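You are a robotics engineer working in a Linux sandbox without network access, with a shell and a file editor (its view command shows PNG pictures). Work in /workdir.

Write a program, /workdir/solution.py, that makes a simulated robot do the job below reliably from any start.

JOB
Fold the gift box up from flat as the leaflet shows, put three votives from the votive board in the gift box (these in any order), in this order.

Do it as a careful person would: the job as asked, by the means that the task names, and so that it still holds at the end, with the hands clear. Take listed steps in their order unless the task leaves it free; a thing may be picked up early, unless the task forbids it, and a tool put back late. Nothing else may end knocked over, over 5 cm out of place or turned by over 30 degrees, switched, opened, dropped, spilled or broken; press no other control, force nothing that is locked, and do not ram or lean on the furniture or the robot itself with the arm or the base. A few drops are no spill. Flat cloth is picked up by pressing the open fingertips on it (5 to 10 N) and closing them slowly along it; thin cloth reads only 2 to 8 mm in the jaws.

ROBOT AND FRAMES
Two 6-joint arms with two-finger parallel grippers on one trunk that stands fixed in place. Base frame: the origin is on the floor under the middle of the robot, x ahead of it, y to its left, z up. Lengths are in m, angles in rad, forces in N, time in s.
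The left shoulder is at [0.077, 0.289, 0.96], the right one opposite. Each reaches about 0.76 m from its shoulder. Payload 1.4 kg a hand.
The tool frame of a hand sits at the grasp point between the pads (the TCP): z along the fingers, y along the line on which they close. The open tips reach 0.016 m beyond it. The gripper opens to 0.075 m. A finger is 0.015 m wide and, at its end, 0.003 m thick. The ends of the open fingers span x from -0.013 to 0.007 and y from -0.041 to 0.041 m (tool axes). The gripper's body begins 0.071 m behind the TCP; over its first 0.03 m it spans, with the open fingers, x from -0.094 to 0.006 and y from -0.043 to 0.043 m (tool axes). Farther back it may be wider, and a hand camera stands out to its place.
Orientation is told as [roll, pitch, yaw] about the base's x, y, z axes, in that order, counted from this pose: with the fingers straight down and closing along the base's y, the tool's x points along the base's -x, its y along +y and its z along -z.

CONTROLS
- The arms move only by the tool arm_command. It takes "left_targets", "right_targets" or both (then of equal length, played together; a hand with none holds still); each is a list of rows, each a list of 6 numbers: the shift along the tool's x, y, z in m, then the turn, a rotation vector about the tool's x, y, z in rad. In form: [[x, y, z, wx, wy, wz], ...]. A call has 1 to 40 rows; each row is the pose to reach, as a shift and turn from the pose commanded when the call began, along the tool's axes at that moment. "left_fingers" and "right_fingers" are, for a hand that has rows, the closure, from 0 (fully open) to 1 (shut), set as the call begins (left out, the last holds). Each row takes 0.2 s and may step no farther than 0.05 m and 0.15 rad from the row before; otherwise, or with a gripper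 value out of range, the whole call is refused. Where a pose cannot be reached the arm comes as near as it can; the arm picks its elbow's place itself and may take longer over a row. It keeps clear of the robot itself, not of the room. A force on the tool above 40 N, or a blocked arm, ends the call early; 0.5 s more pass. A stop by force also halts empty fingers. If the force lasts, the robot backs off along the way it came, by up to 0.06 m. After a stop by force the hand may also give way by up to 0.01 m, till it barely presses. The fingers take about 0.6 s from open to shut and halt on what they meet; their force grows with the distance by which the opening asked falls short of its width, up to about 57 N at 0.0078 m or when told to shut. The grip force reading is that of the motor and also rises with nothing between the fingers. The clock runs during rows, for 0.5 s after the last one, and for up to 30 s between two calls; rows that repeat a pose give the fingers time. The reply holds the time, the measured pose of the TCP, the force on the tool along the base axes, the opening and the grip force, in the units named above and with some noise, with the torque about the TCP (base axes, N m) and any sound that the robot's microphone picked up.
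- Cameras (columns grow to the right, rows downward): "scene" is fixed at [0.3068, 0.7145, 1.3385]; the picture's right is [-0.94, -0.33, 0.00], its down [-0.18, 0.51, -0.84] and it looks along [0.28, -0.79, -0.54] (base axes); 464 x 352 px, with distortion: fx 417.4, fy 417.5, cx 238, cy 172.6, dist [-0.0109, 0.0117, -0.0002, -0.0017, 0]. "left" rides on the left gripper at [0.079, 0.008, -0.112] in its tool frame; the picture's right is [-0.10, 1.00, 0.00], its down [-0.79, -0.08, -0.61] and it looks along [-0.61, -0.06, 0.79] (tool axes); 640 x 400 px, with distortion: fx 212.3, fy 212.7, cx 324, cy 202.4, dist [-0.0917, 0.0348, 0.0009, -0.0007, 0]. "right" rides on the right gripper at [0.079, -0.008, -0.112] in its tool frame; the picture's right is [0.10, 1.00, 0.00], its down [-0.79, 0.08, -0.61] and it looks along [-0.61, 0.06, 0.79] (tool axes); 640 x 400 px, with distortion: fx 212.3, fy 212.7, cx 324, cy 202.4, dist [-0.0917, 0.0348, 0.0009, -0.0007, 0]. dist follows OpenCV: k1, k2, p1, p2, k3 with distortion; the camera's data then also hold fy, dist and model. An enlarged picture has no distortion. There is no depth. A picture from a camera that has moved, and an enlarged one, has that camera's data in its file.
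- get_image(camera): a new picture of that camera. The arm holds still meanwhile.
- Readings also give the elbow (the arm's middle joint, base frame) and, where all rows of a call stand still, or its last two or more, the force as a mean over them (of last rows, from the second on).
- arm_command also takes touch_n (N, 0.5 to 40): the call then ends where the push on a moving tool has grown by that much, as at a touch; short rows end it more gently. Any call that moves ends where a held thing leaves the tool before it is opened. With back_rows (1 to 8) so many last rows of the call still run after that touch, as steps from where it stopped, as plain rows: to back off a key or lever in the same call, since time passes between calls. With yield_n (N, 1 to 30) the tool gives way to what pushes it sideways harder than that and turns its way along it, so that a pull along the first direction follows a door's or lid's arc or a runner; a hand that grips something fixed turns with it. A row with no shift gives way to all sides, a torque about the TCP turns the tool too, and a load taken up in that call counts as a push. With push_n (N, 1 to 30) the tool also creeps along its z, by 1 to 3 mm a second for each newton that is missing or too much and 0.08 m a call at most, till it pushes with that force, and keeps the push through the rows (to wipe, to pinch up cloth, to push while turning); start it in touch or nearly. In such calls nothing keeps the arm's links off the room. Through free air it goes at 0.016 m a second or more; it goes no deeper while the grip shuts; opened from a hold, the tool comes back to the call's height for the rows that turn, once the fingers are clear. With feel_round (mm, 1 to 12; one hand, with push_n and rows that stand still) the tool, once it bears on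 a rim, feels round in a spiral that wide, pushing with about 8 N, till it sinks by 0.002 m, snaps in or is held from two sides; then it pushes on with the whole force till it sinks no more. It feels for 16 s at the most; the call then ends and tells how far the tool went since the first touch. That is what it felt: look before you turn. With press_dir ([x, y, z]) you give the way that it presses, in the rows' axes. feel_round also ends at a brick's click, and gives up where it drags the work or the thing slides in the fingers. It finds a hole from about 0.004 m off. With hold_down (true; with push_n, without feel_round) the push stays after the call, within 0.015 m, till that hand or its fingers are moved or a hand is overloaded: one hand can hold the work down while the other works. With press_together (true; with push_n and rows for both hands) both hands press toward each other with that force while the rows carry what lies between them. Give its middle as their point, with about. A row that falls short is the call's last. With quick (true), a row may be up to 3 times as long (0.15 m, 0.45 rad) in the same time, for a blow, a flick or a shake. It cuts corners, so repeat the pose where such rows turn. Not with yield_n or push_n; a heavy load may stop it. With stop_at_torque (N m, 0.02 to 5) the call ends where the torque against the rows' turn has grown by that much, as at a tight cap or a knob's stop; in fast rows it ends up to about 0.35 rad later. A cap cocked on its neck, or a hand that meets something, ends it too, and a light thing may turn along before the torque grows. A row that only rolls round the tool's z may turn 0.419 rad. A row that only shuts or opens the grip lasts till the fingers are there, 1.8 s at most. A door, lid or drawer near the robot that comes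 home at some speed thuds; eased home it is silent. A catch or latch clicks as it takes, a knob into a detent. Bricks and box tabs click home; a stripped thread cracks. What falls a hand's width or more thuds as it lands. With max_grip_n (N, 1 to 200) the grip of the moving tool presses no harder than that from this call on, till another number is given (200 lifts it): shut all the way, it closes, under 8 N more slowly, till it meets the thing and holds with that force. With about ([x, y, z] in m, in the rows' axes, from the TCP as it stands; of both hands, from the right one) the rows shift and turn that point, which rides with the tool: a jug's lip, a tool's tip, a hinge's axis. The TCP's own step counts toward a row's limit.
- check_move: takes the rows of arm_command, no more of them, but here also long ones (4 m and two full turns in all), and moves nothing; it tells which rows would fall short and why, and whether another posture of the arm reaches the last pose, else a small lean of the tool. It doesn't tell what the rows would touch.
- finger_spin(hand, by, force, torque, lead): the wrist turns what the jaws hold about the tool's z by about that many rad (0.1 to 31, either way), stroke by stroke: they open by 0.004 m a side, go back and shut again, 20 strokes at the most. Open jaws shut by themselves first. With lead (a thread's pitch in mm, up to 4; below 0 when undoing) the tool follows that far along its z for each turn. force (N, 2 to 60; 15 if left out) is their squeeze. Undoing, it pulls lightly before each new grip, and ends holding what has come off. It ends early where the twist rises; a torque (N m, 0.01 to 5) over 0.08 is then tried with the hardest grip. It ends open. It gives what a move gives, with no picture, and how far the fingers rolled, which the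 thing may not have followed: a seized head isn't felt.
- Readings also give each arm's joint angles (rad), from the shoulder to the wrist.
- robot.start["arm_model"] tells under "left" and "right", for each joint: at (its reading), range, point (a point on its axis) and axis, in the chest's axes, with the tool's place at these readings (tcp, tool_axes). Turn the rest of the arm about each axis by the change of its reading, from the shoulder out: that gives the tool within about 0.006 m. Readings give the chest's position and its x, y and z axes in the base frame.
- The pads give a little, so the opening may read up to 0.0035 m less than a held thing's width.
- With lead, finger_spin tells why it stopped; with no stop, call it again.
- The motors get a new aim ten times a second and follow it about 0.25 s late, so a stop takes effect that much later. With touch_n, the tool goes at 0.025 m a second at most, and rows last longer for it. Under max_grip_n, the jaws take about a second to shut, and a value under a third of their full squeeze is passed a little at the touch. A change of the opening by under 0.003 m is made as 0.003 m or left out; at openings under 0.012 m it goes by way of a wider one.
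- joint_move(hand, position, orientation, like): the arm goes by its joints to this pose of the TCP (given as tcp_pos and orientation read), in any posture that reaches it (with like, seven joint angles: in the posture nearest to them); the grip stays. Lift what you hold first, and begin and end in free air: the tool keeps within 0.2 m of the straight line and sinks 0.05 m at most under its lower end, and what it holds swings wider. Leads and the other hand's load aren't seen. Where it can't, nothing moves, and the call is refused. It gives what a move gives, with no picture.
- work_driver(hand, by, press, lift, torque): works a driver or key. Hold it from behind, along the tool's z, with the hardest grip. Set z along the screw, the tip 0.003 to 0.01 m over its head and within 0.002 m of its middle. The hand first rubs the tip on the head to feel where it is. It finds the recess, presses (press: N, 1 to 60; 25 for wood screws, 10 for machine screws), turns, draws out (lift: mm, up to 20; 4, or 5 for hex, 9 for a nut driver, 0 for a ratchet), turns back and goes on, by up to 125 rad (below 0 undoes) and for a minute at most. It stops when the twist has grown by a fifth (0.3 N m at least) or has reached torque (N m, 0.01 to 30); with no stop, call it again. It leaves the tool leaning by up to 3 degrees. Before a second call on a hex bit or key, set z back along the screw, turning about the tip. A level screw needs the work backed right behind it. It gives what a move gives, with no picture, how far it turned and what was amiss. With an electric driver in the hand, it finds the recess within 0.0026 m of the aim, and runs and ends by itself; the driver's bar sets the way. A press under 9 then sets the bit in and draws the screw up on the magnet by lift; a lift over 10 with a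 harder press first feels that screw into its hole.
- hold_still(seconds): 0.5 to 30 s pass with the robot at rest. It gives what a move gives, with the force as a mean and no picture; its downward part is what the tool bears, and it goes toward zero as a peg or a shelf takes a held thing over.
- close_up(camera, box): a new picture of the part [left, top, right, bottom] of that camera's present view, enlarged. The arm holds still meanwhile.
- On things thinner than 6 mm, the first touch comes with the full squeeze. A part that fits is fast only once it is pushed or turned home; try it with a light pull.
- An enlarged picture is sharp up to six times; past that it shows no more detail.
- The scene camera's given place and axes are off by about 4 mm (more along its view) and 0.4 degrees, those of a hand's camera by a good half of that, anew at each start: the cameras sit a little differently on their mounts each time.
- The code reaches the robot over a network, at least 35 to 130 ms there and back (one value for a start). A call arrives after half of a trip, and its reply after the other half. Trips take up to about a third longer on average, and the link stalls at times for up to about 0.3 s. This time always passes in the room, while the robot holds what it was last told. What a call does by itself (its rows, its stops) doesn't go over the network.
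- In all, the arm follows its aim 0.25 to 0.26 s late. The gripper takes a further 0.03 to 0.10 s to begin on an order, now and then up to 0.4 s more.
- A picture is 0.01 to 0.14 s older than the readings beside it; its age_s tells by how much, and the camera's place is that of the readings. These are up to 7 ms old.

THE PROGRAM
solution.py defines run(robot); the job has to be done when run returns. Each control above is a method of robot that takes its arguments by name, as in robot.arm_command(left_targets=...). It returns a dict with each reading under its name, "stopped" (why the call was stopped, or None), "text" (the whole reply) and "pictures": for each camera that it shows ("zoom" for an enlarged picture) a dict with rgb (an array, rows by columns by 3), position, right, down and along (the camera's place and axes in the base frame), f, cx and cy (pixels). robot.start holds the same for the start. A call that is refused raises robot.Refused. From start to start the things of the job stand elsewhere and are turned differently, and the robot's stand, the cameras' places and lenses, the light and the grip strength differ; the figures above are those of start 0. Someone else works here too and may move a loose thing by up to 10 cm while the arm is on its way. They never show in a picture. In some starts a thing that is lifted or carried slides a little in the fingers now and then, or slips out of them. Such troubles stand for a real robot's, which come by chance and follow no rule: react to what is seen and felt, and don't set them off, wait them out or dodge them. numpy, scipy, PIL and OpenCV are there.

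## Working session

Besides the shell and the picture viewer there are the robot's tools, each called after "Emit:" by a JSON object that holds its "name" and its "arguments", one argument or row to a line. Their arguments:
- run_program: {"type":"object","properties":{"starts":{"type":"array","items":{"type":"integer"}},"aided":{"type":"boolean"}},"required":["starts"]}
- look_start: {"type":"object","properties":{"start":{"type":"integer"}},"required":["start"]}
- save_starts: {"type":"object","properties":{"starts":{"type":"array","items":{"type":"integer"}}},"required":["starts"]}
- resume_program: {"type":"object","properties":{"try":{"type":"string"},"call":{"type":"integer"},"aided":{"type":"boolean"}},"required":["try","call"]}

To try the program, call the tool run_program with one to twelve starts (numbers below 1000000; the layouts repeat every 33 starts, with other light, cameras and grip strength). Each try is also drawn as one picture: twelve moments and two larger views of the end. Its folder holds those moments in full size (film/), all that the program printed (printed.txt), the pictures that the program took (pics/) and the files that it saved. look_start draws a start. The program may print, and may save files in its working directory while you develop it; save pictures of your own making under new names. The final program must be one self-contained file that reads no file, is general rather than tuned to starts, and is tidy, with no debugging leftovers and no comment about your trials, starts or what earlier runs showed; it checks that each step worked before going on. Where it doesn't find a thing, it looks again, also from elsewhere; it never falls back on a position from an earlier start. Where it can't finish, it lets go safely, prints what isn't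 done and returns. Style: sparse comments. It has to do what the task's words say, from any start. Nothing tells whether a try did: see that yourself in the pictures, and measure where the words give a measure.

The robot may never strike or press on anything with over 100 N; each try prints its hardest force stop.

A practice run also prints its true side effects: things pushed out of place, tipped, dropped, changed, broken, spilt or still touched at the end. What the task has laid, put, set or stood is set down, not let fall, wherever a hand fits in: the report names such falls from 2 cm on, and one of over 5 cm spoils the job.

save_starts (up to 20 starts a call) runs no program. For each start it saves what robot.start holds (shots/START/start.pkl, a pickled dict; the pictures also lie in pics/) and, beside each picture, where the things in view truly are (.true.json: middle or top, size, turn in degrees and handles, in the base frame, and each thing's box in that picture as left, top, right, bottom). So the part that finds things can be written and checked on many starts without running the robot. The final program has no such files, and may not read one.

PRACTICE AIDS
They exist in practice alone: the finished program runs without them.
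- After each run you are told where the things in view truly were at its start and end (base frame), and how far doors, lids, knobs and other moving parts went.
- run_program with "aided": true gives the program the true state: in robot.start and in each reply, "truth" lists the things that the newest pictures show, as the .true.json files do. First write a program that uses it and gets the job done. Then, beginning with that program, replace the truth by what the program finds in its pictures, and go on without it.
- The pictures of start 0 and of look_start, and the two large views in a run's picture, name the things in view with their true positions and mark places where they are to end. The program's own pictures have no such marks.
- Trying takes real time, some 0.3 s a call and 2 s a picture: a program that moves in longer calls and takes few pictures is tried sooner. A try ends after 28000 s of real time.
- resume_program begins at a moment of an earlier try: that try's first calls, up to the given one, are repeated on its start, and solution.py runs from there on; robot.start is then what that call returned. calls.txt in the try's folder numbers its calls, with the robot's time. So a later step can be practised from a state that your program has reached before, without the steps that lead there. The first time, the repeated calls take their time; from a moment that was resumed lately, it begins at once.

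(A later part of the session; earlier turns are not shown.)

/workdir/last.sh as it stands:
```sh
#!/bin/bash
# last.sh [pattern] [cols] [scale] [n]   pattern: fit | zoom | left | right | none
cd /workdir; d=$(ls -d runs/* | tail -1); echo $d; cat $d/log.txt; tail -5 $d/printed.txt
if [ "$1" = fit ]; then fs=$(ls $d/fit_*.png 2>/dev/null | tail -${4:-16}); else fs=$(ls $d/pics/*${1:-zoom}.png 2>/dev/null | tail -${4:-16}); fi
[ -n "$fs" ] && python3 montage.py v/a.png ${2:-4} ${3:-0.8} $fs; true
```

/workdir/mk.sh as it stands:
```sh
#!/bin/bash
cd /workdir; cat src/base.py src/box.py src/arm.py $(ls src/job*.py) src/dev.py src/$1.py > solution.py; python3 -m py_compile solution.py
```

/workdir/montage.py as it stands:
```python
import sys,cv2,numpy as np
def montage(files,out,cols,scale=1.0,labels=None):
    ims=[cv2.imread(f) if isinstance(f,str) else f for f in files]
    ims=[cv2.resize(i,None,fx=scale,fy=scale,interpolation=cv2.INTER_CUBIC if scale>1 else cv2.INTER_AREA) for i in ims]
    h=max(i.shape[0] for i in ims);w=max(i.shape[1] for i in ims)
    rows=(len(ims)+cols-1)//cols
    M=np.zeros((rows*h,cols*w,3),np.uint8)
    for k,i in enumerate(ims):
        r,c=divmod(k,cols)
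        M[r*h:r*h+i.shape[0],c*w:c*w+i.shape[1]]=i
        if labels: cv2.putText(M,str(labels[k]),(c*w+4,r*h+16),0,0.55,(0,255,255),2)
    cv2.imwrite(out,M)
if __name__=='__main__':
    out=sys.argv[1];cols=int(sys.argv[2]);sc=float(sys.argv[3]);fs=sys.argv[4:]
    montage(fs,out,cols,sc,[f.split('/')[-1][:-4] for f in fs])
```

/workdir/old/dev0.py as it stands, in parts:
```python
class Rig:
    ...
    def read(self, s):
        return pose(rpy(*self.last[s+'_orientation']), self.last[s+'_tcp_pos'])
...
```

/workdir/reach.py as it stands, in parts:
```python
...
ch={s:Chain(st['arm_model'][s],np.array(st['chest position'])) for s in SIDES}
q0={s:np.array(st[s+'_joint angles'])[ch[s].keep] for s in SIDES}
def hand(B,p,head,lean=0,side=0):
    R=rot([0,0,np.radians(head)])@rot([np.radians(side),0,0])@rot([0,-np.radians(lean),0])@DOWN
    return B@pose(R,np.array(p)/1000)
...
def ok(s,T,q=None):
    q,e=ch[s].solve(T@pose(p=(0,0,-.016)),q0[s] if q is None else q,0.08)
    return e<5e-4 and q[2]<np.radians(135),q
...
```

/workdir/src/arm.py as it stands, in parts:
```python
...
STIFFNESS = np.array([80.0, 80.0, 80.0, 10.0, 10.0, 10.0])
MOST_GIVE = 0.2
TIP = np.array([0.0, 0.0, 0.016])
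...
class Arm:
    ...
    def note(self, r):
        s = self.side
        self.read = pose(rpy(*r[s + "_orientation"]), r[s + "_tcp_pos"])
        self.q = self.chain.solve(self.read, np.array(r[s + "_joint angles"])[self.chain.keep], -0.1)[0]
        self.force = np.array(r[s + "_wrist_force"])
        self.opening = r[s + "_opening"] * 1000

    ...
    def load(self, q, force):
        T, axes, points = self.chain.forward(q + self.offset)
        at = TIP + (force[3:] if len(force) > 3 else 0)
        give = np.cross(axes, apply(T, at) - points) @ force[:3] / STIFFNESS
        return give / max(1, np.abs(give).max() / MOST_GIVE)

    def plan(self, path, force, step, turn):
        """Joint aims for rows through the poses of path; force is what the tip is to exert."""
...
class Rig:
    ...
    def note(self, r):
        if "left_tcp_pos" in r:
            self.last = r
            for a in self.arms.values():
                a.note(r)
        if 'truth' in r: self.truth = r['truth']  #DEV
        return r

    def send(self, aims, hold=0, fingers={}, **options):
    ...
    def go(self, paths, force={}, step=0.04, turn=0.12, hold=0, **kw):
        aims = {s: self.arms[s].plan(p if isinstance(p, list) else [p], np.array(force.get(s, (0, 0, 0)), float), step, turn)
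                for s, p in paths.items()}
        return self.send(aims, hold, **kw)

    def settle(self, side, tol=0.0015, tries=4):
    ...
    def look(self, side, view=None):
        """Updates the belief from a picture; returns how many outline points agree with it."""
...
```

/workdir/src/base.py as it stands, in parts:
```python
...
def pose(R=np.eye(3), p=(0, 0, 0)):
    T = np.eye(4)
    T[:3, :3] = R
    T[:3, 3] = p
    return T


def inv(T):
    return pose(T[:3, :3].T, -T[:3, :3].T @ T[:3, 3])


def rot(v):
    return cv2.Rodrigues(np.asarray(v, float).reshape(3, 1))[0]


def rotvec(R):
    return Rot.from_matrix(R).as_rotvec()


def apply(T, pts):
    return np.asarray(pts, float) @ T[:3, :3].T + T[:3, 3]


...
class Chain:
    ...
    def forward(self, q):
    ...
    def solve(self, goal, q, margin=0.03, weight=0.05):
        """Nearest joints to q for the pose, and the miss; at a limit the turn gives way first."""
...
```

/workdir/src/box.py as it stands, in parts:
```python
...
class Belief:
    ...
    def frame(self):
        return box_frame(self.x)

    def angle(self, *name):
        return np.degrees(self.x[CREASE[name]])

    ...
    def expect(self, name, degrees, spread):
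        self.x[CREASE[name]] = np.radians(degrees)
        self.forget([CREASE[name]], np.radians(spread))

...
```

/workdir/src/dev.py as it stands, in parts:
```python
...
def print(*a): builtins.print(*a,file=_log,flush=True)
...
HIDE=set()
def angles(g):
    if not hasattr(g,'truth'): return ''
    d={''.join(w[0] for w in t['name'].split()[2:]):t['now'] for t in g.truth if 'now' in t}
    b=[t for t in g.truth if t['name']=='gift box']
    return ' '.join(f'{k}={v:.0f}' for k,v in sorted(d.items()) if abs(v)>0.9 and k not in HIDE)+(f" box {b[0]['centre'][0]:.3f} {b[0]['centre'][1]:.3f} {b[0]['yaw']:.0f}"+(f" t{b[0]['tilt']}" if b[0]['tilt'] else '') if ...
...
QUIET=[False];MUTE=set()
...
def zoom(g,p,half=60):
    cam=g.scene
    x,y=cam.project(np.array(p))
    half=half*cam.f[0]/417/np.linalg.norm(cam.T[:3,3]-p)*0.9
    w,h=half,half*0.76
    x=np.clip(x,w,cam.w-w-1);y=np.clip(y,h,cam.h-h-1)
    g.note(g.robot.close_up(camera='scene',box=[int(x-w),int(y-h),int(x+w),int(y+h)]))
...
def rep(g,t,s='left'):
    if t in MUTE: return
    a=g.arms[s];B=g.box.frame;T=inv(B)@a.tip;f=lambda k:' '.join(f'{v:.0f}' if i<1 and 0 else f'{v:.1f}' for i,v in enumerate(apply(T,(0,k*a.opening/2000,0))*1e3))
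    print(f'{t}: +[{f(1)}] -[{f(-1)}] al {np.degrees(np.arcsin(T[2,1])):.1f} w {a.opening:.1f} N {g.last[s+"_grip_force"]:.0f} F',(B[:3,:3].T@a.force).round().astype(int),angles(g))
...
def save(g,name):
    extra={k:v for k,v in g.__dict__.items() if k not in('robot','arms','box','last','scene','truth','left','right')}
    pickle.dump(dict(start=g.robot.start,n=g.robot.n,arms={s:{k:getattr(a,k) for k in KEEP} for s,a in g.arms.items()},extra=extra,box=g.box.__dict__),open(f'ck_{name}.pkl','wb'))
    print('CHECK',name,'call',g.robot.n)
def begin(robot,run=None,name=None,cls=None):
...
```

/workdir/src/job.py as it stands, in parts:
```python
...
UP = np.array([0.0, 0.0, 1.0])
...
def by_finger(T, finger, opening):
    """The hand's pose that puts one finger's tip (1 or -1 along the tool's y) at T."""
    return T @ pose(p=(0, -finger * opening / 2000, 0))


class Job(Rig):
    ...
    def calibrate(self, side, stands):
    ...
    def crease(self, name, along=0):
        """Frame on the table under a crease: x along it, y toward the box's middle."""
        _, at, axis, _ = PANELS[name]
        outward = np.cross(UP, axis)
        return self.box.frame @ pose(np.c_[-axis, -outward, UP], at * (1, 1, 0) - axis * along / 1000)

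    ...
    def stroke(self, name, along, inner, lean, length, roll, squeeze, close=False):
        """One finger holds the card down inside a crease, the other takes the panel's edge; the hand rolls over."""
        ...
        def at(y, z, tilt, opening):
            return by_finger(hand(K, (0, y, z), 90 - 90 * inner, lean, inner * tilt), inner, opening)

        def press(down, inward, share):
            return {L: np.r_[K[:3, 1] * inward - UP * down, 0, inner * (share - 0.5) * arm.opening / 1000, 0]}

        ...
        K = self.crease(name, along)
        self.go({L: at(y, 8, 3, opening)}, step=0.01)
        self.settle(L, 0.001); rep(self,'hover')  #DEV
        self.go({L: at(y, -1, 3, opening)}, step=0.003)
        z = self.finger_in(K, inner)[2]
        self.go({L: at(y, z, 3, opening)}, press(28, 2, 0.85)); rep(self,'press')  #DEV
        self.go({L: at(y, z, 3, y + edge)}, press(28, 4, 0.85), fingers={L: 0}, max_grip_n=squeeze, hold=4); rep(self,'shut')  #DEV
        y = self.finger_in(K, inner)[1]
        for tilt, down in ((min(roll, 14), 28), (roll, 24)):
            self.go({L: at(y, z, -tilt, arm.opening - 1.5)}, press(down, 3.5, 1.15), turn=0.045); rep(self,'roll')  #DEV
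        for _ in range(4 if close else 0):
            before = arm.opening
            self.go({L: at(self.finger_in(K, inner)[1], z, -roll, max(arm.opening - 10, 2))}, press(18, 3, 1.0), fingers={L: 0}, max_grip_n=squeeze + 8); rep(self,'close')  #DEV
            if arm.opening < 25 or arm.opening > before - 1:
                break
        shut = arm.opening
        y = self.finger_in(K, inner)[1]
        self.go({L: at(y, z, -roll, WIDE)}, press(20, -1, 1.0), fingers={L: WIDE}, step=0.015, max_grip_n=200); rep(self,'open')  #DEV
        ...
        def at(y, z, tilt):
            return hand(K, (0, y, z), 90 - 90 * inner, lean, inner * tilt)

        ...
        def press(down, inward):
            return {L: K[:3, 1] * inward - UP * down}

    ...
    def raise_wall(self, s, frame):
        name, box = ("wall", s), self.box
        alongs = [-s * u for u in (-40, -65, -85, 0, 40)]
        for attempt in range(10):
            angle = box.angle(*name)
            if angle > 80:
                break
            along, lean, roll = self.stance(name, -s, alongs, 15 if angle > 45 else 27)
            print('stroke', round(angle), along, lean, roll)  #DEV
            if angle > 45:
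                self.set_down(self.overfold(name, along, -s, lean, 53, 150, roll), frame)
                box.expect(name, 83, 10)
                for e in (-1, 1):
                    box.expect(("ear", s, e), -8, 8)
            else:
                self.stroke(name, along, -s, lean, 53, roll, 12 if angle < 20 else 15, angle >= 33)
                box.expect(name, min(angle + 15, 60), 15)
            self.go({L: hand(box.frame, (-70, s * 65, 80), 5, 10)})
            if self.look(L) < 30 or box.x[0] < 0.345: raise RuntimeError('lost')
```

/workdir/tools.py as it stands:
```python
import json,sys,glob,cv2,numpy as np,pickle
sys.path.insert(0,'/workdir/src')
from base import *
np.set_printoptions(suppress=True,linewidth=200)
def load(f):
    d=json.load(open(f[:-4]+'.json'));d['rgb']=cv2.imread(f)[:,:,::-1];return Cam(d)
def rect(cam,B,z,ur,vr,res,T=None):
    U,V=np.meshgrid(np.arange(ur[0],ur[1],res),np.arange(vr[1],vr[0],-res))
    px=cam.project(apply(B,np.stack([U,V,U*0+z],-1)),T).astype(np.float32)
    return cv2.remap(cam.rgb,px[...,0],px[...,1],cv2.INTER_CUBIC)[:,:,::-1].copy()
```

```bash
cd /workdir && cut -c1-130 runs/033_start12/log.txt | grep -v -E "^(hover|off|open|  look)" | head -40; cat src/e17.py | head -30
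```

```text
stroke 0 -40 3 27
press: +[-38.3 -42.6 2.1] -[-38.9 -117.1 -1.5] al 2.7 w 74.6 N 0 F [-1  1 17]  box 0.442 0.194 -88
shut: +[-40.1 -42.9 1.4] -[-40.4 -112.5 -1.4] al 2.3 w 69.6 N 5 F [-1 -4 25]  box 0.441 0.194 -88
roll: +[-40.1 -42.6 1.6] -[-40.5 -99.3 29.9] al -26.6 w 63.4 N 8 F [ 1 -8 23] fw=38 box 0.441 0.194 -88
stroke 16 -40 3 27
press: +[-41.5 -43.2 1.1] -[-41.2 -117.6 -1.9] al 2.2 w 74.4 N 0 F [ 1  4 17] fw=14 box 0.442 0.194 -88
shut: +[-42.3 -43.3 0.7] -[-42.0 -114.7 -1.4] al 1.7 w 71.5 N 6 F [ 1 -4 24] fw=15 box 0.440 0.194 -87
roll: +[-41.6 -43.2 1.5] -[-41.8 -99.1 28.9] al -26.1 w 62.2 N 8 F [ 0 -6 24] fw=54 box 0.440 0.194 -88
stroke 26 -40 3 27
press: +[-40.4 -41.7 1.8] -[-40.0 -112.9 -1.3] al 2.5 w 71.3 N 0 F [ 0  1 15] fw=23 box 0.441 0.194 -88
shut: +[-41.6 -42.3 1.2] -[-41.3 -109.0 -0.7] al 1.7 w 66.7 N 5 F [ 2 -5 24] fw=24 box 0.440 0.194 -88
roll: +[-41.1 -45.3 2.4] -[-41.6 -92.9 26.4] al -26.7 w 53.3 N 7 F [ 0 -6 23] fw=64 box 0.440 0.194 -88
stroke 30 -40 3 27
press: +[-39.7 -40.6 1.7] -[-39.2 -110.1 -1.4] al 2.6 w 69.6 N 0 F [ 0  2 16] fw=29 box 0.441 0.194 -88
shut: +[-39.3 -41.8 1.1] -[-39.3 -103.0 -1.3] al 2.3 w 61.2 N 4 F [ 0 -4 23] fw=38 box 0.440 0.194 -88
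roll: +[-39.1 -40.0 1.8] -[-39.4 -62.6 11.6] al -23.4 w 24.7 N 0 F [ 1 -4 20] fw=106 box 0.440 0.194 -88
stroke 53 -40 3 15
press: +[-40.3 -39.3 1.4] -[-40.4 -95.2 -1.4] al 2.9 w 55.9 N 0 F [ 0 -1 16] fw=52 box 0.440 0.194 -88
shut: +[-40.2 -40.3 0.9] -[-40.4 -77.5 -1.5] al 3.7 w 37.2 N 2 F [ 1 -3 20] fw=71 box 0.440 0.193 -88
roll: +[-39.7 -37.4 1.4] -[-39.8 -60.3 6.8] al -13.3 w 23.5 N 10 F [ 1 -6 23] fw=106 box 0.440 0.193 -88
close: +[-40.3 -47.2 1.9] -[-40.4 -59.3 5.6] al -17.2 w 12.7 N 6 F [ 2 -4 17] fw=108 box 0.441 0.193 -88
close: +[-40.0 -53.9 2.9] -[-40.0 -56.2 3.6] al -16.8 w 2.4 N 29 F [ 2  0 18] fw=107 box 0.445 0.193 -88
CHECK w60 call 69
at: +[-40.6 -62.1 38.8] -[-40.5 -97.1 38.9] al -0.2 w 35.0 N 0 F [ 0  0 -1] fw=58 box 0.447 0.193 -88
pinch: +[-41.8 -76.6 38.9] -[-41.7 -87.6 39.1] al -0.8 w 11.0 N 0 F [ 0 -1 -1] fw=58 box 0.450 0.193 -88
press: +[-38.8 -51.6 46.4] -[-38.8 -53.9 46.7] al -6.6 w 2.4 N 21 F [ 0 -3 13] fw=99 box 0.448 0.192 -88
a115: +[-38.5 -20.9 32.2] -[-38.5 -27.1 33.1] al -8.0 w 6.2 N 18 F [ 0 -3 11] fw=136 lfe=-2 rfe=-2 box 0.448 0.192 -88
a135: +[-38.6 -17.8 29.1] -[-38.7 -24.7 30.3] al -9.5 w 7.0 N 8 F [ 0 -5 16] fw=141 lfe=-7 rfe=-7 box 0.448 0.192 -88
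a155: +[-38.5 -16.8 26.4] -[-38.6 -23.7 27.7] al -11.1 w 7.0 N 9 F [ 0 -4 20] fw=145 lfe=-15 rfe=-15 box 0.448 0.192 -88
a175: +[-38.6 -15.2 23.8] -[-38.7 -22.0 25.3] al -11.6 w 7.0 N 9 F [ 0 -4 24] fw=148 lfe=-22 rfe=-22 box 0.448 0.192 -88
def run(robot):
    g=begin(robot);robot=g.robot
    L,R='left','right'
    W=np.eye(4)
    p=np.array([340,60,900.])
    def look(target,pos,up):
        z=unit(target-pos);x=unit(np.cross(z,up));y=np.cross(z,x)
        return pose(np.c_[x,y,z],pos)
    c=g.picture(R);X=inv(g.arms[R].tip)@c.T
    out=[]
    g.go({R:hand(W,(330,-220,900),-90,0)})
    for head in (0,-90,-45,90):
        for f in (0,1):
            if head==-45 and f==1: continue
            g.go({L:hand(W,p,head,0)},fingers={L:f},hold=3)
            if not out:
                g.go({R:hand(W,(330,-110,840),90,35)@pose(rot([0,0,0]))} if 0 else {R:[hand(W,(330,-220,900),0,0),hand(W,(340,-80,900),90,70)]})
            c=g.picture(R);x,y=c.project(apply(g.arms[L].tip,(-.02,0,-.06)));print(head,f,x,y)
            x=np.clip(x,130,510);y=np.clip(y,90,310)
            r=g.note(robot.close_up(camera=R,box=[int(x-120),int(y-85),int(x+120),int(y+85)]))
            out.append((head,f,g.arms[L].tip,r['pictures']['zoom']))
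    pickle.dump(out,open('hands.pkl','wb'))
```

```bash
cd /workdir && cat > /tmp/t1.py <<'E'
import sys;sys.path.insert(0,'/workdir')
from reach import *
c=ch['left'];K=np.array([80,80,80,10,10,10.])
def err(q,tau):
    q=np.radians(q);A=c.forward(q)[0];B=c.forward(q+np.array(tau)/K)[0]
    print(((B-A)[:3,3]*1e3).round(),np.linalg.norm((B-A)[:3,3]).round(3),np.linalg.norm(rotvec(A[:3,:3].T@B[:3,:3])).round(3))
err([16.8,37.2,109.1,24.2,89.9,-73.3],[0.5,8.1,7.,0.9,-0.7,0.5])
err([18.3,31.2,122.9,6.1,93.1,-72.7],[0.7,7.9,8.,2.,-0.9,0.7])
err([18.6,30.4,125.4,2.5,93.7,-72.8],[0.8,8,7.8,2.3,-.9,.8])
err([19,29.8,127.4,-1,95,-72.8],[0.8,8,7.8,2.55,-.9,.8])
print(np.degrees(c.range).round()); print(c.axis.round(2),c.point.round(3),c.tool.round(3))
B=pose(rot([0,0,np.radians(-88)]),[.44,.194,.74])
o,q=ok('left',hand(B,(-40,-42,3),0,3,-27)@pose(p=(0,-.032,0)))
T,ax,pt=c.forward(q);p=apply(B,(-.04,-.042,0));F=B[:3,:3]@np.array([0,7,-24.])
tau=np.cross(ax,p-pt)@F;print(np.degrees(q).round(),tau.round(1));err(np.degrees(q),tau)
E
python3 /tmp/t1.py; grep -l "was blocked" runs/*/log.txt
```

```text
[-84.  11. -50.] 0.098 0.292
[-117.   19.  -55.] 0.13 0.413
[-123.   22.  -56.] 0.137 0.441
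[-128.   24.  -58.] 0.142 0.463
[[-148.  173.]
 [ -88.  118.]
 [   2.  175.]
 [ -88.   88.]
 [   2.  178.]
 [-118.  118.]]
[[ 0.    0.   -1.  ]
 [ 0.53  0.85  0.  ]
 [ 0.53  0.85  0.  ]
 [ 0.53  0.85  0.  ]
 [ 0.85 -0.53  0.  ]
 [ 0.    0.01  1.  ]] [[0.06  0.3   0.919]
 [0.077 0.29  0.96 ]
 [0.142 0.25  1.213]
 [0.356 0.117 1.231]
 [0.389 0.096 1.157]
 [0.356 0.117 1.122]] [[-1.     0.015 -0.004  0.311]
 [ 0.015  1.    -0.011  0.116]
 [ 0.004 -0.011 -1.     0.991]
 [ 0.     0.     0.     1.   ]]
[ 14.  51.  86.  69.  80. -75.] [-0.6  6.3  0.2 -3.9  0.  -0.7]
[ 74. -15. -59.] 0.096 0.331
runs/021_start21/log.txt
runs/037_start12/log.txt
runs/042_start12/log.txt
runs/043_start12/log.txt
runs/044_start12/log.txt
```

```bash
cd /workdir && python3 - <<'E'
s=open('src/arm.py').read()
s=s.replace("""        return give / max(1, np.abs(give).max() / MOST_GIVE)
""","""        shift, turn = give @ np.cross(axes, T[:3, 3] - points), give @ axes
        return give / max(1, np.linalg.norm(shift) / MOST_SHIFT, np.linalg.norm(turn) / MOST_TURN)
""").replace("MOST_GIVE = 0.2","MOST_SHIFT, MOST_TURN = 0.115, 0.385")
open('src/arm.py','w').write(s)
s=open('src/job.py').read()
s=s.replace("""        for tilt, down in ((min(roll, 14), 28), (roll, 24)):
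            self.go({L: at(y, z, -tilt, arm.opening - 1.5)}, press(down, 3.5, 1.15), turn=0.045); rep(self,'roll')  #DEV""","""        for tilt, down, inward in ((roll * 0.45, 28, 3.5), (roll * 0.75, 27, 2), (roll, 26, 0.5)):
            self.go({L: at(y, z, -tilt, arm.opening - 1.5)}, press(down, inward, 1.1), turn=0.045); rep(self,'roll')  #DEV""").replace("angle >= 33)","angle >= 25)")
open('src/job.py','w').write(s)
E
./mk.sh e23
```

```text
(no output)
```

Emit:
{"name": "resume_program", "arguments": {
  "try": "034_start12",
  "call": 99,
  "aided": true
}}

```text
start 12: the program crashed; ended at 240 s after 89 calls; force stops 0; side effects: none; picture: runs/045_start12/film.png
truly, at the start (base frame, m): gift box middle [0.442, 0.194, 0.741], turned -88.0 degrees; votive middle [0.404, -0.104, 0.769], turned -88.0 degrees; gift box inside top [0.446, 0.194, 0.743], turned -88.0 degrees; votive middle [0.578, -0.098, 0.769], turned -88.0 degrees; votive middle [0.491, -0.101, 0.769], turned -88.0 degrees; gift box front wall middle [0.359, 0.191, 0.741], turned to -0.0 degrees (shut 90.0, open 0.0); gift box right front ear middle [0.365, 0.066, 0.741], turned to -0.0 degrees (shut 90.0, open 0.0); gift box left front ear middle [0.355, 0.315, 0.741], turned to -0.0 degrees (shut 90.0, open 0.0); gift box right outer wall middle [0.447, 0.064, 0.741], turned to 0.0 degrees (shut 90.0, open 0.0); gift box right wall top middle [0.449, 0.034, 0.741], turned to -0.0 degrees (shut 90.0, open 0.0); gift box left outer wall middle [0.436, 0.324, 0.741], turned to 0.0 degrees (shut 90.0, open 0.0); gift box right inner wall middle [0.45, 0.005, 0.741], turned to -0.0 degrees (shut 90.0, open 0.0); gift box left wall top middle [0.435, 0.354,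 0.741], turned to -0.0 degrees (shut 90.0, open 0.0); gift box back wall middle [0.525, 0.198, 0.741], turned to -0.0 degrees (shut 90.0, open 0.0); gift box left inner wall middle [0.434, 0.383, 0.741], turned to -0.0 degrees (shut 90.0, open 0.0); gift box right back ear middle [0.529, 0.073, 0.741], turned to -0.0 degrees (shut 90.0, open 0.0)
truly, at the end (base frame, m): gift box middle [0.331, 0.183, 0.741], turned -95.0 degrees; votive middle [0.404, -0.104, 0.769], turned -88.0 degrees; gift box inside top [0.335, 0.183, 0.743], turned -95.0 degrees; votive middle [0.578, -0.098, 0.769], turned -88.0 degrees; votive middle [0.491, -0.101, 0.769], turned -88.0 degrees; gift box left back ear middle [0.42, 0.301, 0.753], turned to 0.0 degrees (shut 90.0, open 0.0); gift box back wall middle [0.411, 0.177, 0.753], turned to 26.7 degrees (shut 90.0, open 0.0); gift box left outer wall middle [0.342, 0.313, 0.742], turned to 0.1 degrees (shut 90.0, open 0.0); gift box left wall top middle [0.345, 0.343, 0.742], turned to -0.0 degrees (shut 90.0, open 0.0); gift box left front ear middle [0.278, 0.312, 0.766], turned to -9.0 degrees (shut 90.0, open 0.0); gift box left inner wall middle [0.347, 0.372, 0.742], turned to -0.0 degrees (shut 90.0, open 0.0); gift box front wall middle [0.271, 0.188, 0.768], turned to 82.0 degrees (shut 90.0, open 0.0); gift box right back ear middle [0.4, 0.052, 0.753], turned to 0.0 degrees (shut 90.0, open 0.0); gift box right outer wall middle [0.321, 0.054, 0.742], turned to 0.2 degrees (shut 90.0, open 0.0); gift box right front ear middle [0.257, 0.065, 0.766], turned to -9.0 degrees (shut 90.0, open 0.0); gift box right wall top middle [0.318, 0.024, 0.742], turned to 0.0 degrees (shut 90.0, open 0.0)
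truly, parts that move: gift box front wall turns from 90 (shut) to 0 (open) degrees: -0 at the start, -0 to 83 on the way, 82 at the end; gift box right front ear turns from 90 (shut) to 0 (open) degrees: -0 at the start, -9 to -0 on the way, -9 at the end; gift box left front ear turns from 90 (shut) to 0 (open) degrees: -0 at the start, -9 to -0 on the way, -9 at the end; gift box right outer wall turns from 90 (shut) to 0 (open) degrees: 0 at the start, 0 to 0.2 on the way, 0.2 at the end; gift box right wall top turns from 90 (shut) to 0 (open) degrees: -0 at the start, -0 to -0 on the way, 0 at the end; gift box left outer wall turns from 90 (shut) to 0 (open) degrees: 0 at the start, 0 to 0.3 on the way, 0.1 at the end; gift box right inner wall turns from 90 (shut) to 0 (open) degrees: -0 at the start, -0 to -0 on the way, 0 at the end; gift box left wall top turns from 90 (shut) to 0 (open) degrees: -0 at the start, -0 to -0 on the way, -0 at the end
Traceback (most recent call last):
  File "solution.py", line 803, in run
    g.raise_wall(1,F);save(g,'walls')
    ~~~~~~~~~~~~^^^^^
  File "solution.py", line 721, in raise_wall
    if self.look(L) < 30 or box.x[0] < 0.345: raise RuntimeError('lost')
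                                              ^^^^^^^^^^^^^^^^^^^^^^^^^^
RuntimeError: lost
```

```bash
cd /workdir && ./last.sh fit 3 0.6 9 | cut -c1-150 | grep -v -E "look.*~8 . T|tips"
```

```text
runs/045_start12
stroke 0 40 3 27
roll: +[-39.0 102.3 13.3] -[-37.9 39.3 0.2] al 11.8 w 64.3 N 12 F [-1  6 24] bw=20 box 0.384 0.186 -91
roll: +[-38.9 98.8 21.2] -[-37.8 40.8 -0.3] al 20.3 w 61.9 N 7 F [ 0  4 20] bw=30 box 0.384 0.186 -91
roll: +[-38.5 76.4 15.1] -[-37.9 45.3 -0.0] al 26.0 w 34.6 N 0 F [-1  3 13] bw=12 box 0.382 0.185 -91
  look#123 l 96 0.393 0.188 0.745 -90.3 w-=87 e--=-8 e-+=-8~8 w+=12~2 | T bw=12 box 0.381 0.185 -91
stroke 12 40 3 27
  look#125 l 42 0.392 0.188 0.745 -90.3 w-=87 e--=-8 e-+=-8~8 w+=12~2 | T bw=12 box 0.381 0.185 -91
roll: +[-39.8 99.5 13.2] -[-40.1 37.8 0.1] al 12.1 w 63.1 N 13 F [ 0  5 22] bw=32 box 0.383 0.185 -91
roll: +[-38.7 93.1 19.0] -[-38.6 40.9 -0.4] al 20.4 w 55.7 N 3 F [ 0  3 17] bw=36 box 0.377 0.185 -91
roll: +[-38.0 88.0 22.5] -[-37.8 44.7 0.2] al 27.3 w 48.7 N 10 F [-1  6 16] bw=39 box 0.374 0.185 -91
  look#141 l 97 0.386 0.188 0.745 -90.5 w-=87 e--=-8 e-+=-8~8 w+=16~2 | T bw=16 box 0.373 0.185 -91
stroke 16 40 3 27
  look#143 l 46 0.385 0.187 0.745 -90.5 w-=87 e--=-8 e-+=-8~8 w+=16~2 | T bw=16 box 0.373 0.185 -91
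roll: +[-39.7 97.5 12.7] -[-39.0 36.4 0.0] al 11.7 w 62.4 N 8 F [ 0  5 25] bw=37 box 0.374 0.185 -91
roll: +[-40.0 93.8 20.2] -[-39.3 38.8 0.0] al 20.1 w 58.6 N 7 F [-1  5 20] bw=47 box 0.374 0.185 -91
roll: +[-37.6 83.9 21.7] -[-37.3 41.2 0.2] al 26.7 w 47.8 N 10 F [ 0  6 15] bw=48 box 0.363 0.184 -92
  look#158 l 97 0.374 0.187 0.745 -91.1 w-=87 e--=-8 e-+=-8~8 w+=21 | T bw=21 box 0.362 0.183 -92
stroke 21 40 3 27
  look#160 l 53 0.373 0.187 0.745 -91.1 w-=87 e--=-8 e-+=-8~8 w+=21 | T bw=21 box 0.362 0.183 -92
roll: +[-40.7 96.5 12.8] -[-40.1 42.2 0.7] al 12.6 w 55.7 N 8 F [ 0  6 20] bw=41 box 0.363 0.184 -92
roll: +[-39.3 91.2 17.3] -[-38.9 47.7 0.5] al 21.1 w 46.6 N 13 F [ 0  7 17] bw=46 box 0.358 0.183 -92
roll: +[-38.0 79.9 21.8] -[-37.7 40.2 1.5] al 27.1 w 44.6 N 10 F [ 1  5 16] bw=52 box 0.349 0.183 -93
  look#173 l 100 0.360 0.186 0.745 -92.3 w-=87 e--=-8 e-+=-8~8 w+=24 | T bw=24 box 0.348 0.183 -93
stroke 24 40 3 27
  look#175 l 67 0.359 0.186 0.745 -92.4 w-=87 e--=-8 e-+=-8~8 w+=24 | T bw=24 box 0.348 0.183 -93
roll: +[-39.5 94.0 12.3] -[-38.8 37.7 0.3] al 12.0 w 57.6 N 8 F [ 1  4 24] bw=45 box 0.348 0.183 -93
roll: +[-37.8 87.0 16.3] -[-37.5 43.8 0.2] al 20.4 w 46.1 N 14 F [ 1  5 19] bw=49 box 0.340 0.183 -93
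roll: +[-36.6 76.8 20.8] -[-36.2 37.9 0.9] al 27.0 w 43.7 N 15 F [ 0  5 15] bw=56 box 0.332 0.183 -95
  look#188 l 99 0.345 0.187 0.745 -93.7 w-=87 e--=-8 e-+=-8~8 w+=27 | T bw=27 box 0.331 0.183 -95
    ~~~~~~~~~~~~^^^^^
  File "solution.py", line 721, in raise_wall
    if self.look(L) < 30 or box.x[0] < 0.345: raise RuntimeError('lost')
                                              ^^^^^^^^^^^^^^^^^^^^^^^^^^
RuntimeError: lost
```

```bash
cd /workdir
cat > /tmp/t2.py <<'E'
import sys;sys.path.insert(0,'/workdir')
from reach import *
def okk(s,T):
    q,e=ch[s].solve(T@pose(p=(0,0,-.016)),q0[s],0.08)
    return q[2] if e<5e-4 else 0,q
for c in [(.385,.186),(.41,.19),(.42,.28),(.42,.1),(.42,.03)]:
  for yaw in (-90,-105,-120):
    B=pose(rot([0,0,np.radians(yaw)]),[*c,.74])
    print(c,yaw,'hold',[round(np.degrees(okk('right',hand(B,(45,-10,3),h,l))[0])) for h,l in((180,25),(180,35),(180,45),(160,35),(160,45))],
      'back',[round(np.degrees(okk('left',hand(B,(-60,v,z),180,-10))[0])) for v,z in((75,5),(20,45))],
      'end',[round(np.degrees(okk('left',hand(B,(u,0,z),90,0,t))[0])) for u,z,t in((-180,3,0),(-180,3,25),(-130,70,-30),(-100,20,0))],
      'ear',[round(np.degrees(okk('left',hand(B,(u,v,20),90,0,0))[0])) for u,v in((-140,70),(-140,-70),(-70,30))])
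E
python3 /tmp/t2.py
```

```text
(0.385, 0.186) -90 hold [64, 80, 92, 87, 100] back [98, 113] end [106, 108, 98, 107] ear [84, 127, 97]
(0.385, 0.186) -105 hold [70, 87, 100, 89, 103] back [86, 102] end [93, 103, 77, 99] ear [70, 117, 91]
(0.385, 0.186) -120 hold [72, 89, 102, 87, 100] back [75, 91] end [79, 98, 0, 92] ear [57, 106, 86]
(0.41, 0.19) -90 hold [52, 71, 84, 79, 93] back [90, 106] end [98, 101, 89, 100] ear [73, 120, 89]
(0.41, 0.19) -105 hold [60, 79, 93, 83, 97] back [76, 94] end [83, 95, 66, 91] ear [57, 109, 82]
(0.41, 0.19) -120 hold [63, 82, 97, 81, 95] back [63, 82] end [68, 89, 0, 83] ear [39, 98, 77]
(0.42, 0.28) -90 hold [0, 0, 47, 29, 61] back [79, 97] end [86, 97, 69, 94] ear [61, 112, 85]
(0.42, 0.28) -105 hold [0, 30, 61, 37, 64] back [66, 85] end [71, 92, 0, 86] ear [45, 101, 79]
(0.42, 0.28) -120 hold [0, 36, 64, 27, 60] back [54, 74] end [55, 88, 0, 79] ear [26, 90, 76]
(0.42, 0.1) -90 hold [80, 91, 100, 99, 110] back [85, 102] end [97, 91, 94, 92] ear [67, 116, 78]
(0.42, 0.1) -105 hold [87, 100, 110, 104, 116] back [69, 89] end [80, 83, 69, 82] ear [44, 105, 69]
(0.42, 0.1) -120 hold [90, 104, 116, 105, 116] back [49, 75] end [60, 76, 0, 72] ear [0, 93, 60]
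(0.42, 0.03) -90 hold [95, 103, 110, 112, 121] back [80, 97] end [94, 81, 96, 84] ear [60, 111, 67]
(0.42, 0.03) -105 hold [102, 112, 121, 118, 128] back [61, 83] end [75, 72, 69, 72] ear [21, 100, 54]
(0.42, 0.03) -120 hold [106, 118, 128, 119, 130] back [30, 67] end [52, 63, 0, 59] ear [0, 87, 39]
```

```bash
cd /workdir && python3 - <<'E'
s=open('src/job.py').read()
s=s.replace("""        for tilt, down, inward in ((roll * 0.45, 28, 3.5), (roll * 0.75, 27, 2), (roll, 26, 0.5)):""","""        for tilt, down, inward in ((roll * 0.55, 28, 3.5), (roll, 26, 3.5)):""")
s+='''
    def hold(self, u=45, v=-10):
        """The right hand's shut fingers press the base to the table."""
        arm = self.arms[R]

        def at(z):
            return hand(self.box.frame, (u, v, z), 172, 33)

        self.go({R: [at(90), at(14)]}, step=0.025, fingers={R: 0}, max_grip_n=10)
        self.settle(R, 0.002)
        self.go({R: at(3)}, step=0.004); rep(self,'touch',R)  #DEV
        T = arm.tip
        aims = [q for share in (0.2, 0.4, 0.6, 0.8, 1) for q in arm.plan([T], share * (-20 * UP - 3 * self.box.frame[:3, 0]), 1, 1)]
        self.send({R: aims}); rep(self,'held',R)  #DEV

    def unhold(self):
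        arm = self.arms[R]
        T = arm.tip
        aims = [q for share in (0.7, 0.4, 0.1) for q in arm.plan([T], share * (-20 * UP - 3 * self.box.frame[:3, 0]), 1, 1)]
        self.send({R: aims + arm.plan([pose(p=(0, 0, 0.02)) @ T, hand(self.box.frame, (130, -10, 110), 172, 33)], np.zeros(3), 0.03, 0.1)})
'''
open('src/job.py','w').write(s)
E
cat > src/e23.py <<'E'
def run(robot):
    g=begin(robot,'034','front');robot=g.robot;MUTE.update(['hover','press','open','off','shut']);HIDE.update(["fw","lfe","rfe"]);QUIET[0]=True
    g.calibrate(L,(((-50,10,70),20,10),((-30,20,40),0,5),((-50,40,40),10,5)))
    name=('wall',1)
    for i in range(2):
        g.stroke(name,40,-1,3,53,19,12)
        g.box.expect(name,12,8);g.go({L:hand(g.box.frame,(-70,65,80),5,10)});g.look(L)
    QUIET[0]=False
    g.go({L:[hand(g.box.frame,(-150,40,110),90,0),hand(g.box.frame,(-170,40,110),180,-15)]},turn=.14)
    g.calibrate(R,(((170,-40,150),140,25),((120,-10,110),160,35),((70,-10,80),175,35),((45,-5,45),172,33)))
    save(g,'rcal')
    g.hold();zoom(g,g.box.frame[:3,3]+(0,0,.08),150)
    arm=g.arms[L];lean=-15;K=g.crease(name,70)
    def at(y,z,w): return by_finger(hand(K,(0,y,z),0,lean,0),-1,w)
    def spot(th,d=12):
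        c,s=np.cos(np.radians(th)),np.sin(np.radians(th))
        return (-53*c-1.4*s,max(1.4+53*s-d,1.5)) if th<90 else (-(53-d)*c-1.4*s,1.4+(53-d)*s-1.4*c)
    def force(th):
        c,s=np.cos(np.radians(th)),np.sin(np.radians(th))
        F=0.5*np.radians(0.4*th+9)/(0.053 if th<90 else 0.041);C=5 if th<55 else 0.3*F
        return {L:K[:3,1]*(F*s+C*c)+UP*(F*c-C*s)}
    th=g.box.angle(*name);y,z=spot(th)
    g.go({L:[at(y-8,80,75),at(y-8,30,75)]},fingers={L:75},max_grip_n=200);g.look(L);K=g.crease(name,70)
    g.go({L:at(y-8,z+2,75)},step=.01);g.settle(L,.001);rep(g,'down')
    g.go({L:at(y,z+2,75)},{L:K[:3,1]*4},step=.004);rep(g,'touch')
    for t in (30,45,60,75,90,110,130,150):
        w=75 if t<70 else 35
        g.go({L:at(*spot(t),w)},force(t),step=.005,fingers={L:w});rep(g,f'a{t}')
    zoom(g,g.box.frame[:3,3]+(0,0,.08),150);rep(g,'R',R)
    g.go({L:[at(*spot(t),35) for t in (120,95)]+[at(-12,45,35),at(-12,80,35)]},step=.012);rep(g,'end')
    g.note(robot.get_image(camera='scene'));print(angles(g))
    save(g,'walls')
E
./mk.sh e23
```

```text
(no output)
```

Emit:
{"name": "resume_program", "arguments": {
  "try": "034_start12",
  "call": 99,
  "aided": true
}}

```text
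start 12: the program ran to its end; ended at 210 s after 64 calls; force stops 0; side effects: fair box is still touched; picture: runs/046_start12/film.png
truly, at the start (base frame, m): gift box middle [0.442, 0.194, 0.741], turned -88.0 degrees; votive middle [0.404, -0.104, 0.769], turned -88.0 degrees; gift box inside top [0.446, 0.194, 0.743], turned -88.0 degrees; votive middle [0.578, -0.098, 0.769], turned -88.0 degrees; votive middle [0.491, -0.101, 0.769], turned -88.0 degrees; gift box front wall middle [0.359, 0.191, 0.741], turned to -0.0 degrees (shut 90.0, open 0.0); gift box right front ear middle [0.365, 0.066, 0.741], turned to -0.0 degrees (shut 90.0, open 0.0); gift box left front ear middle [0.355, 0.315, 0.741], turned to -0.0 degrees (shut 90.0, open 0.0); gift box right outer wall middle [0.447, 0.064, 0.741], turned to 0.0 degrees (shut 90.0, open 0.0); gift box right wall top middle [0.449, 0.034, 0.741], turned to -0.0 degrees (shut 90.0, open 0.0); gift box left outer wall middle [0.436, 0.324, 0.741], turned to 0.0 degrees (shut 90.0, open 0.0); gift box right inner wall middle [0.45, 0.005, 0.741], turned to -0.0 degrees (shut 90.0, open 0.0); gift box left wall top middle [0.435, 0.354, 0.741], turned to -0.0 degrees (shut 90.0, open 0.0); gift box back wall middle [0.525, 0.198, 0.741], turned to -0.0 degrees (shut 90.0, open 0.0); gift box left inner wall middle [0.434, 0.383, 0.741], turned to -0.0 degrees (shut 90.0, open 0.0); gift box right back ear middle [0.529, 0.073, 0.741], turned to -0.0 degrees (shut 90.0, open 0.0)
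truly, at the end (base frame, m): gift box middle [0.357, 0.185, 0.741], turned -83.0 degrees; gift box inside top [0.361, 0.186, 0.743], turned -83.0 degrees; votive middle [0.578, -0.098, 0.769], turned -88.0 degrees; gift box front wall middle [0.294, 0.177, 0.767], turned to 74.4 degrees (shut 90.0, open 0.0); gift box right outer wall middle [0.373, 0.056, 0.742], turned to 0.1 degrees (shut 90.0, open 0.0); gift box right front ear middle [0.306, 0.053, 0.765], turned to -9.0 degrees (shut 90.0, open 0.0); gift box left back ear middle [0.422, 0.319, 0.748], turned to 0.0 degrees (shut 90.0, open 0.0); gift box back wall middle [0.439, 0.195, 0.748], turned to 14.2 degrees (shut 90.0, open 0.0); gift box right wall top middle [0.377, 0.026, 0.742], turned to -0.0 degrees (shut 90.0, open 0.0); gift box right back ear middle [0.453, 0.071, 0.748], turned to 0.0 degrees (shut 90.0, open 0.0); gift box left outer wall middle [0.341, 0.314, 0.742], turned to 0.0 degrees (shut 90.0, open 0.0); gift box right inner wall middle [0.381, -0.003, 0.742], turned to 0.0 degrees (shut 90.0, open 0.0); gift box left wall top middle [0.337, 0.344, 0.742], turned to 0.0 degrees (shut 90.0, open 0.0); gift box left front ear middle [0.275, 0.3, 0.765], turned to -9.0 degrees (shut 90.0, open 0.0); gift box left inner wall middle [0.334, 0.373, 0.742], turned to 0.0 degrees (shut 90.0, open 0.0); votive board middle [0.491, -0.101, 0.743], turned -88.0 degrees
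truly, parts that move: gift box front wall turns from 90 (shut) to 0 (open) degrees: -0 at the start, -0 to 83 on the way, 74.4 at the end; gift box right front ear turns from 90 (shut) to 0 (open) degrees: -0 at the start, -9 to -0 on the way, -9 at the end; gift box left front ear turns from 90 (shut) to 0 (open) degrees: -0 at the start, -9 to -0 on the way, -9 at the end; gift box right outer wall turns from 90 (shut) to 0 (open) degrees: 0 at the start, 0 to 0.1 on the way, 0.1 at the end; gift box right wall top turns from 90 (shut) to 0 (open) degrees: -0 at the start, -0 to -0 on the way, -0 at the end; gift box left outer wall turns from 90 (shut) to 0 (open) degrees: 0 at the start, 0 to 0.2 on the way, 0 at the end; gift box right inner wall turns from 90 (shut) to 0 (open) degrees: -0 at the start, -0 to -0 on the way, 0 at the end; gift box left wall top turns from 90 (shut) to 0 (open) degrees: -0 at the start, -0 to -0 on the way, 0 at the end
```

```bash
cd /workdir && ./last.sh zoom 2 1 | cut -c1-170
```

```text
runs/046_start12
tips [array([269.4, 176.9, 384.3, 166.6]), array([269.6, 176.9, 384.2, 166.6]), array([269.6, 176.9, 384.2, 166.6])]
roll: +[-40.6 101.6 11.4] -[-39.7 36.7 -0.1] al 10.0 w 66.0 N 9 F [-1  6 24] bw=18 box 0.383 0.186 -91
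roll: +[-40.8 98.1 20.5] -[-39.8 37.5 -0.2] al 18.9 w 64.1 N 8 F [ 0  6 18] bw=29 box 0.383 0.186 -91
roll: +[-40.5 100.5 11.1] -[-39.8 37.7 -0.0] al 10.1 w 63.8 N 9 F [-1  6 25] bw=26 box 0.384 0.186 -91
roll: +[-38.9 92.3 17.7] -[-38.5 40.0 0.1] al 18.7 w 55.2 N 4 F [ 0  6 15] bw=29 box 0.376 0.185 -91
  look#136 r 101 0.386 0.187 0.744 -90.4 w-=87 e--=-9 e-+=-11 w+=13 | T bw=13 box 0.373 0.185 -91
  look#138 r 116 0.385 0.186 0.744 -90.6 w-=86 e--=-9 e-+=-9 w+=14 | T bw=13 box 0.373 0.185 -91
  look#140 r 108 0.384 0.185 0.744 -90.9 w-=86 e--=-9 e-+=-9 w+=13 | T bw=13 box 0.373 0.185 -91
  look#142 r 88 0.383 0.184 0.744 -90.9 w-=86 e--=-9 e-+=-9 w+=13 | T bw=13 box 0.373 0.185 -91
tips [array([272.1, 167.3, 383.6, 176.4]), array([272.1, 167.6, 384.3, 176.7]), array([272.2, 167.6, 383.2, 176.9]), array([272.1, 167.3, 383.7, 176.4])]
CHECK rcal call 142
touch: +[41.7 -23.4 6.3] -[45.4 2.2 6.4] al -0.3 w 25.9 N 1 F [0 0 0] bw=13 box 0.373 0.185 -91
held: +[44.5 -15.6 2.2] -[44.5 -15.6 2.2] al -0.2 w 0.0 N 4 F [ 0  1 16] bw=13 box 0.374 0.185 -91
  look#148 l 67 0.382 0.185 0.744 -90.6 w-=86 e--=-9 e-+=-9 w+=13 | T bw=13 box 0.374 0.185 -91
down: +[-69.5 41.1 3.2] -[-69.8 116.0 2.9] al 0.2 w 74.9 N 0 F [ 1 -1  1] bw=13 box 0.374 0.185 -91
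touch: +[-68.2 32.2 3.4] -[-67.8 107.1 2.8] al 0.4 w 74.9 N 0 F [-1  6  1] bw=14 box 0.374 0.185 -91
a30: +[-69.8 17.1 13.3] -[-69.9 91.9 10.0] al 2.5 w 74.9 N 0 F [-2  7 -2] bw=18 box 0.365 0.185 -86
a45: +[-68.2 -25.0 26.8] -[-67.3 48.9 14.9] al 9.2 w 74.9 N 0 F [-1  0  0] bw=14 box 0.357 0.185 -83
a60: +[-66.4 -38.8 38.3] -[-64.4 34.7 24.4] al 10.7 w 74.9 N 0 F [-1  3 -1] bw=14 box 0.357 0.185 -83
a75: +[-63.5 -16.4 40.0] -[-62.4 18.0 33.3] al 11.0 w 35.0 N 0 F [ 0 -3  1] bw=14 box 0.357 0.185 -83
a90: +[-63.0 -55.3 36.8] -[-61.2 -21.9 26.8] al 16.7 w 35.0 N 0 F [-1  2 -2] bw=14 box 0.357 0.185 -83
a110: +[-67.5 -81.0 30.3] -[-65.4 -48.0 19.1] al 18.7 w 35.0 N 0 F [ 1  2 -2] bw=14 box 0.357 0.185 -83
a130: +[-74.6 -83.7 15.2] -[-72.7 -50.2 5.3] al 16.5 w 35.0 N 0 F [0 3 0] bw=14 box 0.357 0.185 -83
a150: +[-76.8 -79.2 9.0] -[-75.4 -45.6 0.9] al 13.7 w 34.6 N 0 F [-1  1 12] bw=14 box 0.357 0.185 -83
R: +[44.0 -25.3 1.6] -[44.0 -25.3 1.6] al 0.8 w 0.0 N 0 F [ 1  0 17] bw=14 box 0.357 0.185 -83
end: +[-69.4 31.7 77.8] -[-69.6 66.7 77.7] al 0.2 w 35.0 N 0 F [ 0  1 -1] bw=14 box 0.357 0.185 -83
bw=14 box 0.357 0.185 -83
CHECK walls call 163
```

```bash
cd /workdir && cut -c1-200 runs/021_start21/log.txt | tail -12; ls old | head -30; grep -n "blocked" -B3 -A1 runs/037_start12/log.txt | cut -c1-170 | head -24; head -c 600 runs/021_start21/calls.txt; ls runs/021_start21
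```

```text
5 l [ -71.1 -104.3  -23.3] err [-1.1 -4.5 -3.5] 1.5 F [ 1. -2. -5.] op 0.0 |  box [0.444, 0.061, 0.741] -90 t0
0.0 [-1.   1.   5.3]
10 l [ -71.2 -104.8  -19.3] err [-1.2 -5.7 -4.2] 1.8 F [-0. -2. -4.] op 0.0 |  box [0.444, 0.061, 0.741] -90 t0
0.0 [-1.3  0.9  6.3]
15 l [ -70.8 -104.4  -14.5] err [-0.8 -6.3 -3.8] 1.8 F [ 1. -3. -6.] op 0.0 |  box [0.444, 0.061, 0.741] -90 t0
0.0 [-1.1  1.6  6.8]
20 l [ -70.9 -103.4  -12.2] err [-0.9 -6.6 -5.9] 2.1 F [ 1. -6. -5.] op 0.0 |  box [0.445, 0.061, 0.741] -90 t0
0.2 [-2.4  0.4 11.1]
25 l [ -71.4 -102.7   -8.4] err [-1.4 -7.7 -6.4] 2.3 F [ 0. -5. -7.] op 0.0 | fw=1 box [0.445, 0.061, 0.741] -91 t0
0.6 [-1.8  2.2  9.9]
30 l [ -71.5 -102.3   -4.7] err [-1.5 -9.4 -6.9] 2.6 F [ 1. -7. -7.] op 0.0 | fw=1 box [0.446, 0.061, 0.741] -91 t0
0.9 [-1.7  3.3 10.6]
arm.py
base.py
dev.py
dev0.py
e1.py
e10.py
e11.py
e12.py
e13.py
e14.py
e15.py
e16.py
e17.py
e2.py
e3.py
e4.py
e5.py
e6.py
e7.py
e8.py
e9.py
flat.py
10-  TEXT heard: thud
11-  look#138 l 0 0.125 -0.027 0.743 -89.9 w-=84 e--=-8 e-+=-9 w+=158~15 | T  box 0.377 0.329 -85 t6
12-stroke 23 40 3 39
13:  TEXT stopped in row 21 (left hand): the arm was blocked (hand on something outside); the commanded pose is now the measured one
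14-roll: +[-36.7 57.6 1.1] -[-36.7 57.6 1.1] al 32.7 w 0.0 N 41 F [ 0 -1  3]  box 0.377 0.329 -85 t6
15-  look#152 l 0 0.125 -0.039 0.743 -89.9 w-=84 e--=-8 e-+=-9 w+=173~15 | T  box 0.377 0.329 -85 t6
16-stroke 38 40 3 39
17:  TEXT stopped in row 21 (left hand): the arm was blocked (hand on something outside); the commanded pose is now the measured one
18-roll: +[-41.7 56.4 1.0] -[-41.7 56.4 1.0] al 34.8 w 0.0 N 20 F [ 0 -1  4]  box 0.377 0.329 -85 t6
1 3.4 s arm_command
2 3.5 s get_image
3 3.8 s get_image
4 5.2 s arm_command
5 6.6 s arm_command
6 7.8 s arm_command
7 8.7 s arm_command
8 9.7 s arm_command
9 10.6 s arm_command
10 11.6 s arm_command
11 12.6 s arm_command
12 13.5 s arm_command
13 14.5 s arm_command
14 15.4 s arm_command
15 16.4 s arm_command
16 17.3 s arm_command
17 18.5 s arm_command
18 20.3 s arm_command
19 21.6 s arm_command
20 23.0 s arm_command
21 24.2 s arm_command
22 25.9 s arm_command
23 26.0 s get_image
24 28.2 s arm_command
25 30.2 s arm_command
26 31.3 s arm_command
27 32.3 s arm_command
28 33.2 s arm_command
29 34.2calls.txt
film
film.png
log.txt
pics
printed.txt
solution.py
```

View /workdir/v/a.png

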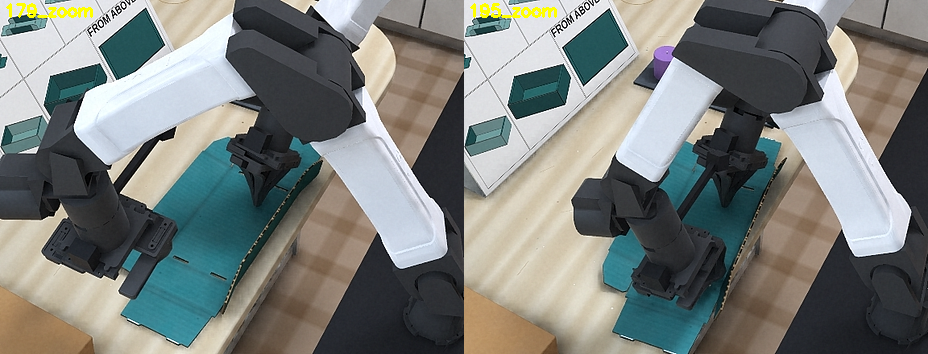

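```bash
cd /workdir
cat > src/e24.py <<'E'
def run(robot):
    global MOST_SHIFT,MOST_TURN
    MOST_SHIFT=MOST_TURN=9
    g=begin(robot,'046','rcal');robot=g.robot;HIDE.update(["fw","lfe","rfe"])
    g.go({R:hand(g.box.frame,(200,-10,130),172,33)})
    arm=g.arms[L];B=g.box.frame
    def err():
        D=inv(arm.read)@arm.sent
        return f'{np.linalg.norm(D[:3,3]):.3f}/{np.linalg.norm(rotvec(D[:3,:3])):.2f}/{np.linalg.norm(arm.force):.0f}'
    for p,head,lean,tilt,extra in (((-60,30),90,0,0,{}),((-60,30),90,25,0,{}),((-60,20),90,0,35,{}),((-60,30),90,25,0,dict(touch_n=40)),((-60,30),90,25,0,dict(quick=True))):
        at=lambda z:hand(B,(*p,z),head,lean,tilt)
        g.go({L:[at(70),at(12)]},fingers={L:0},max_grip_n=10,hold=3);g.go({L:at(2)},step=.004);T=arm.tip;out=[]
        for P in (6,12,16,19,22,24,26,28,30,32,34,36,38):
            r=g.go({L:T},{L:-P*UP},**extra)
            if r['stopped']: break
            out.append(err())
        print(head,lean,tilt,extra,P,out[-3:])
        g.go({L:[arm.tip,at(70)]})
E
./mk.sh e24
```

```text
(no output)
```

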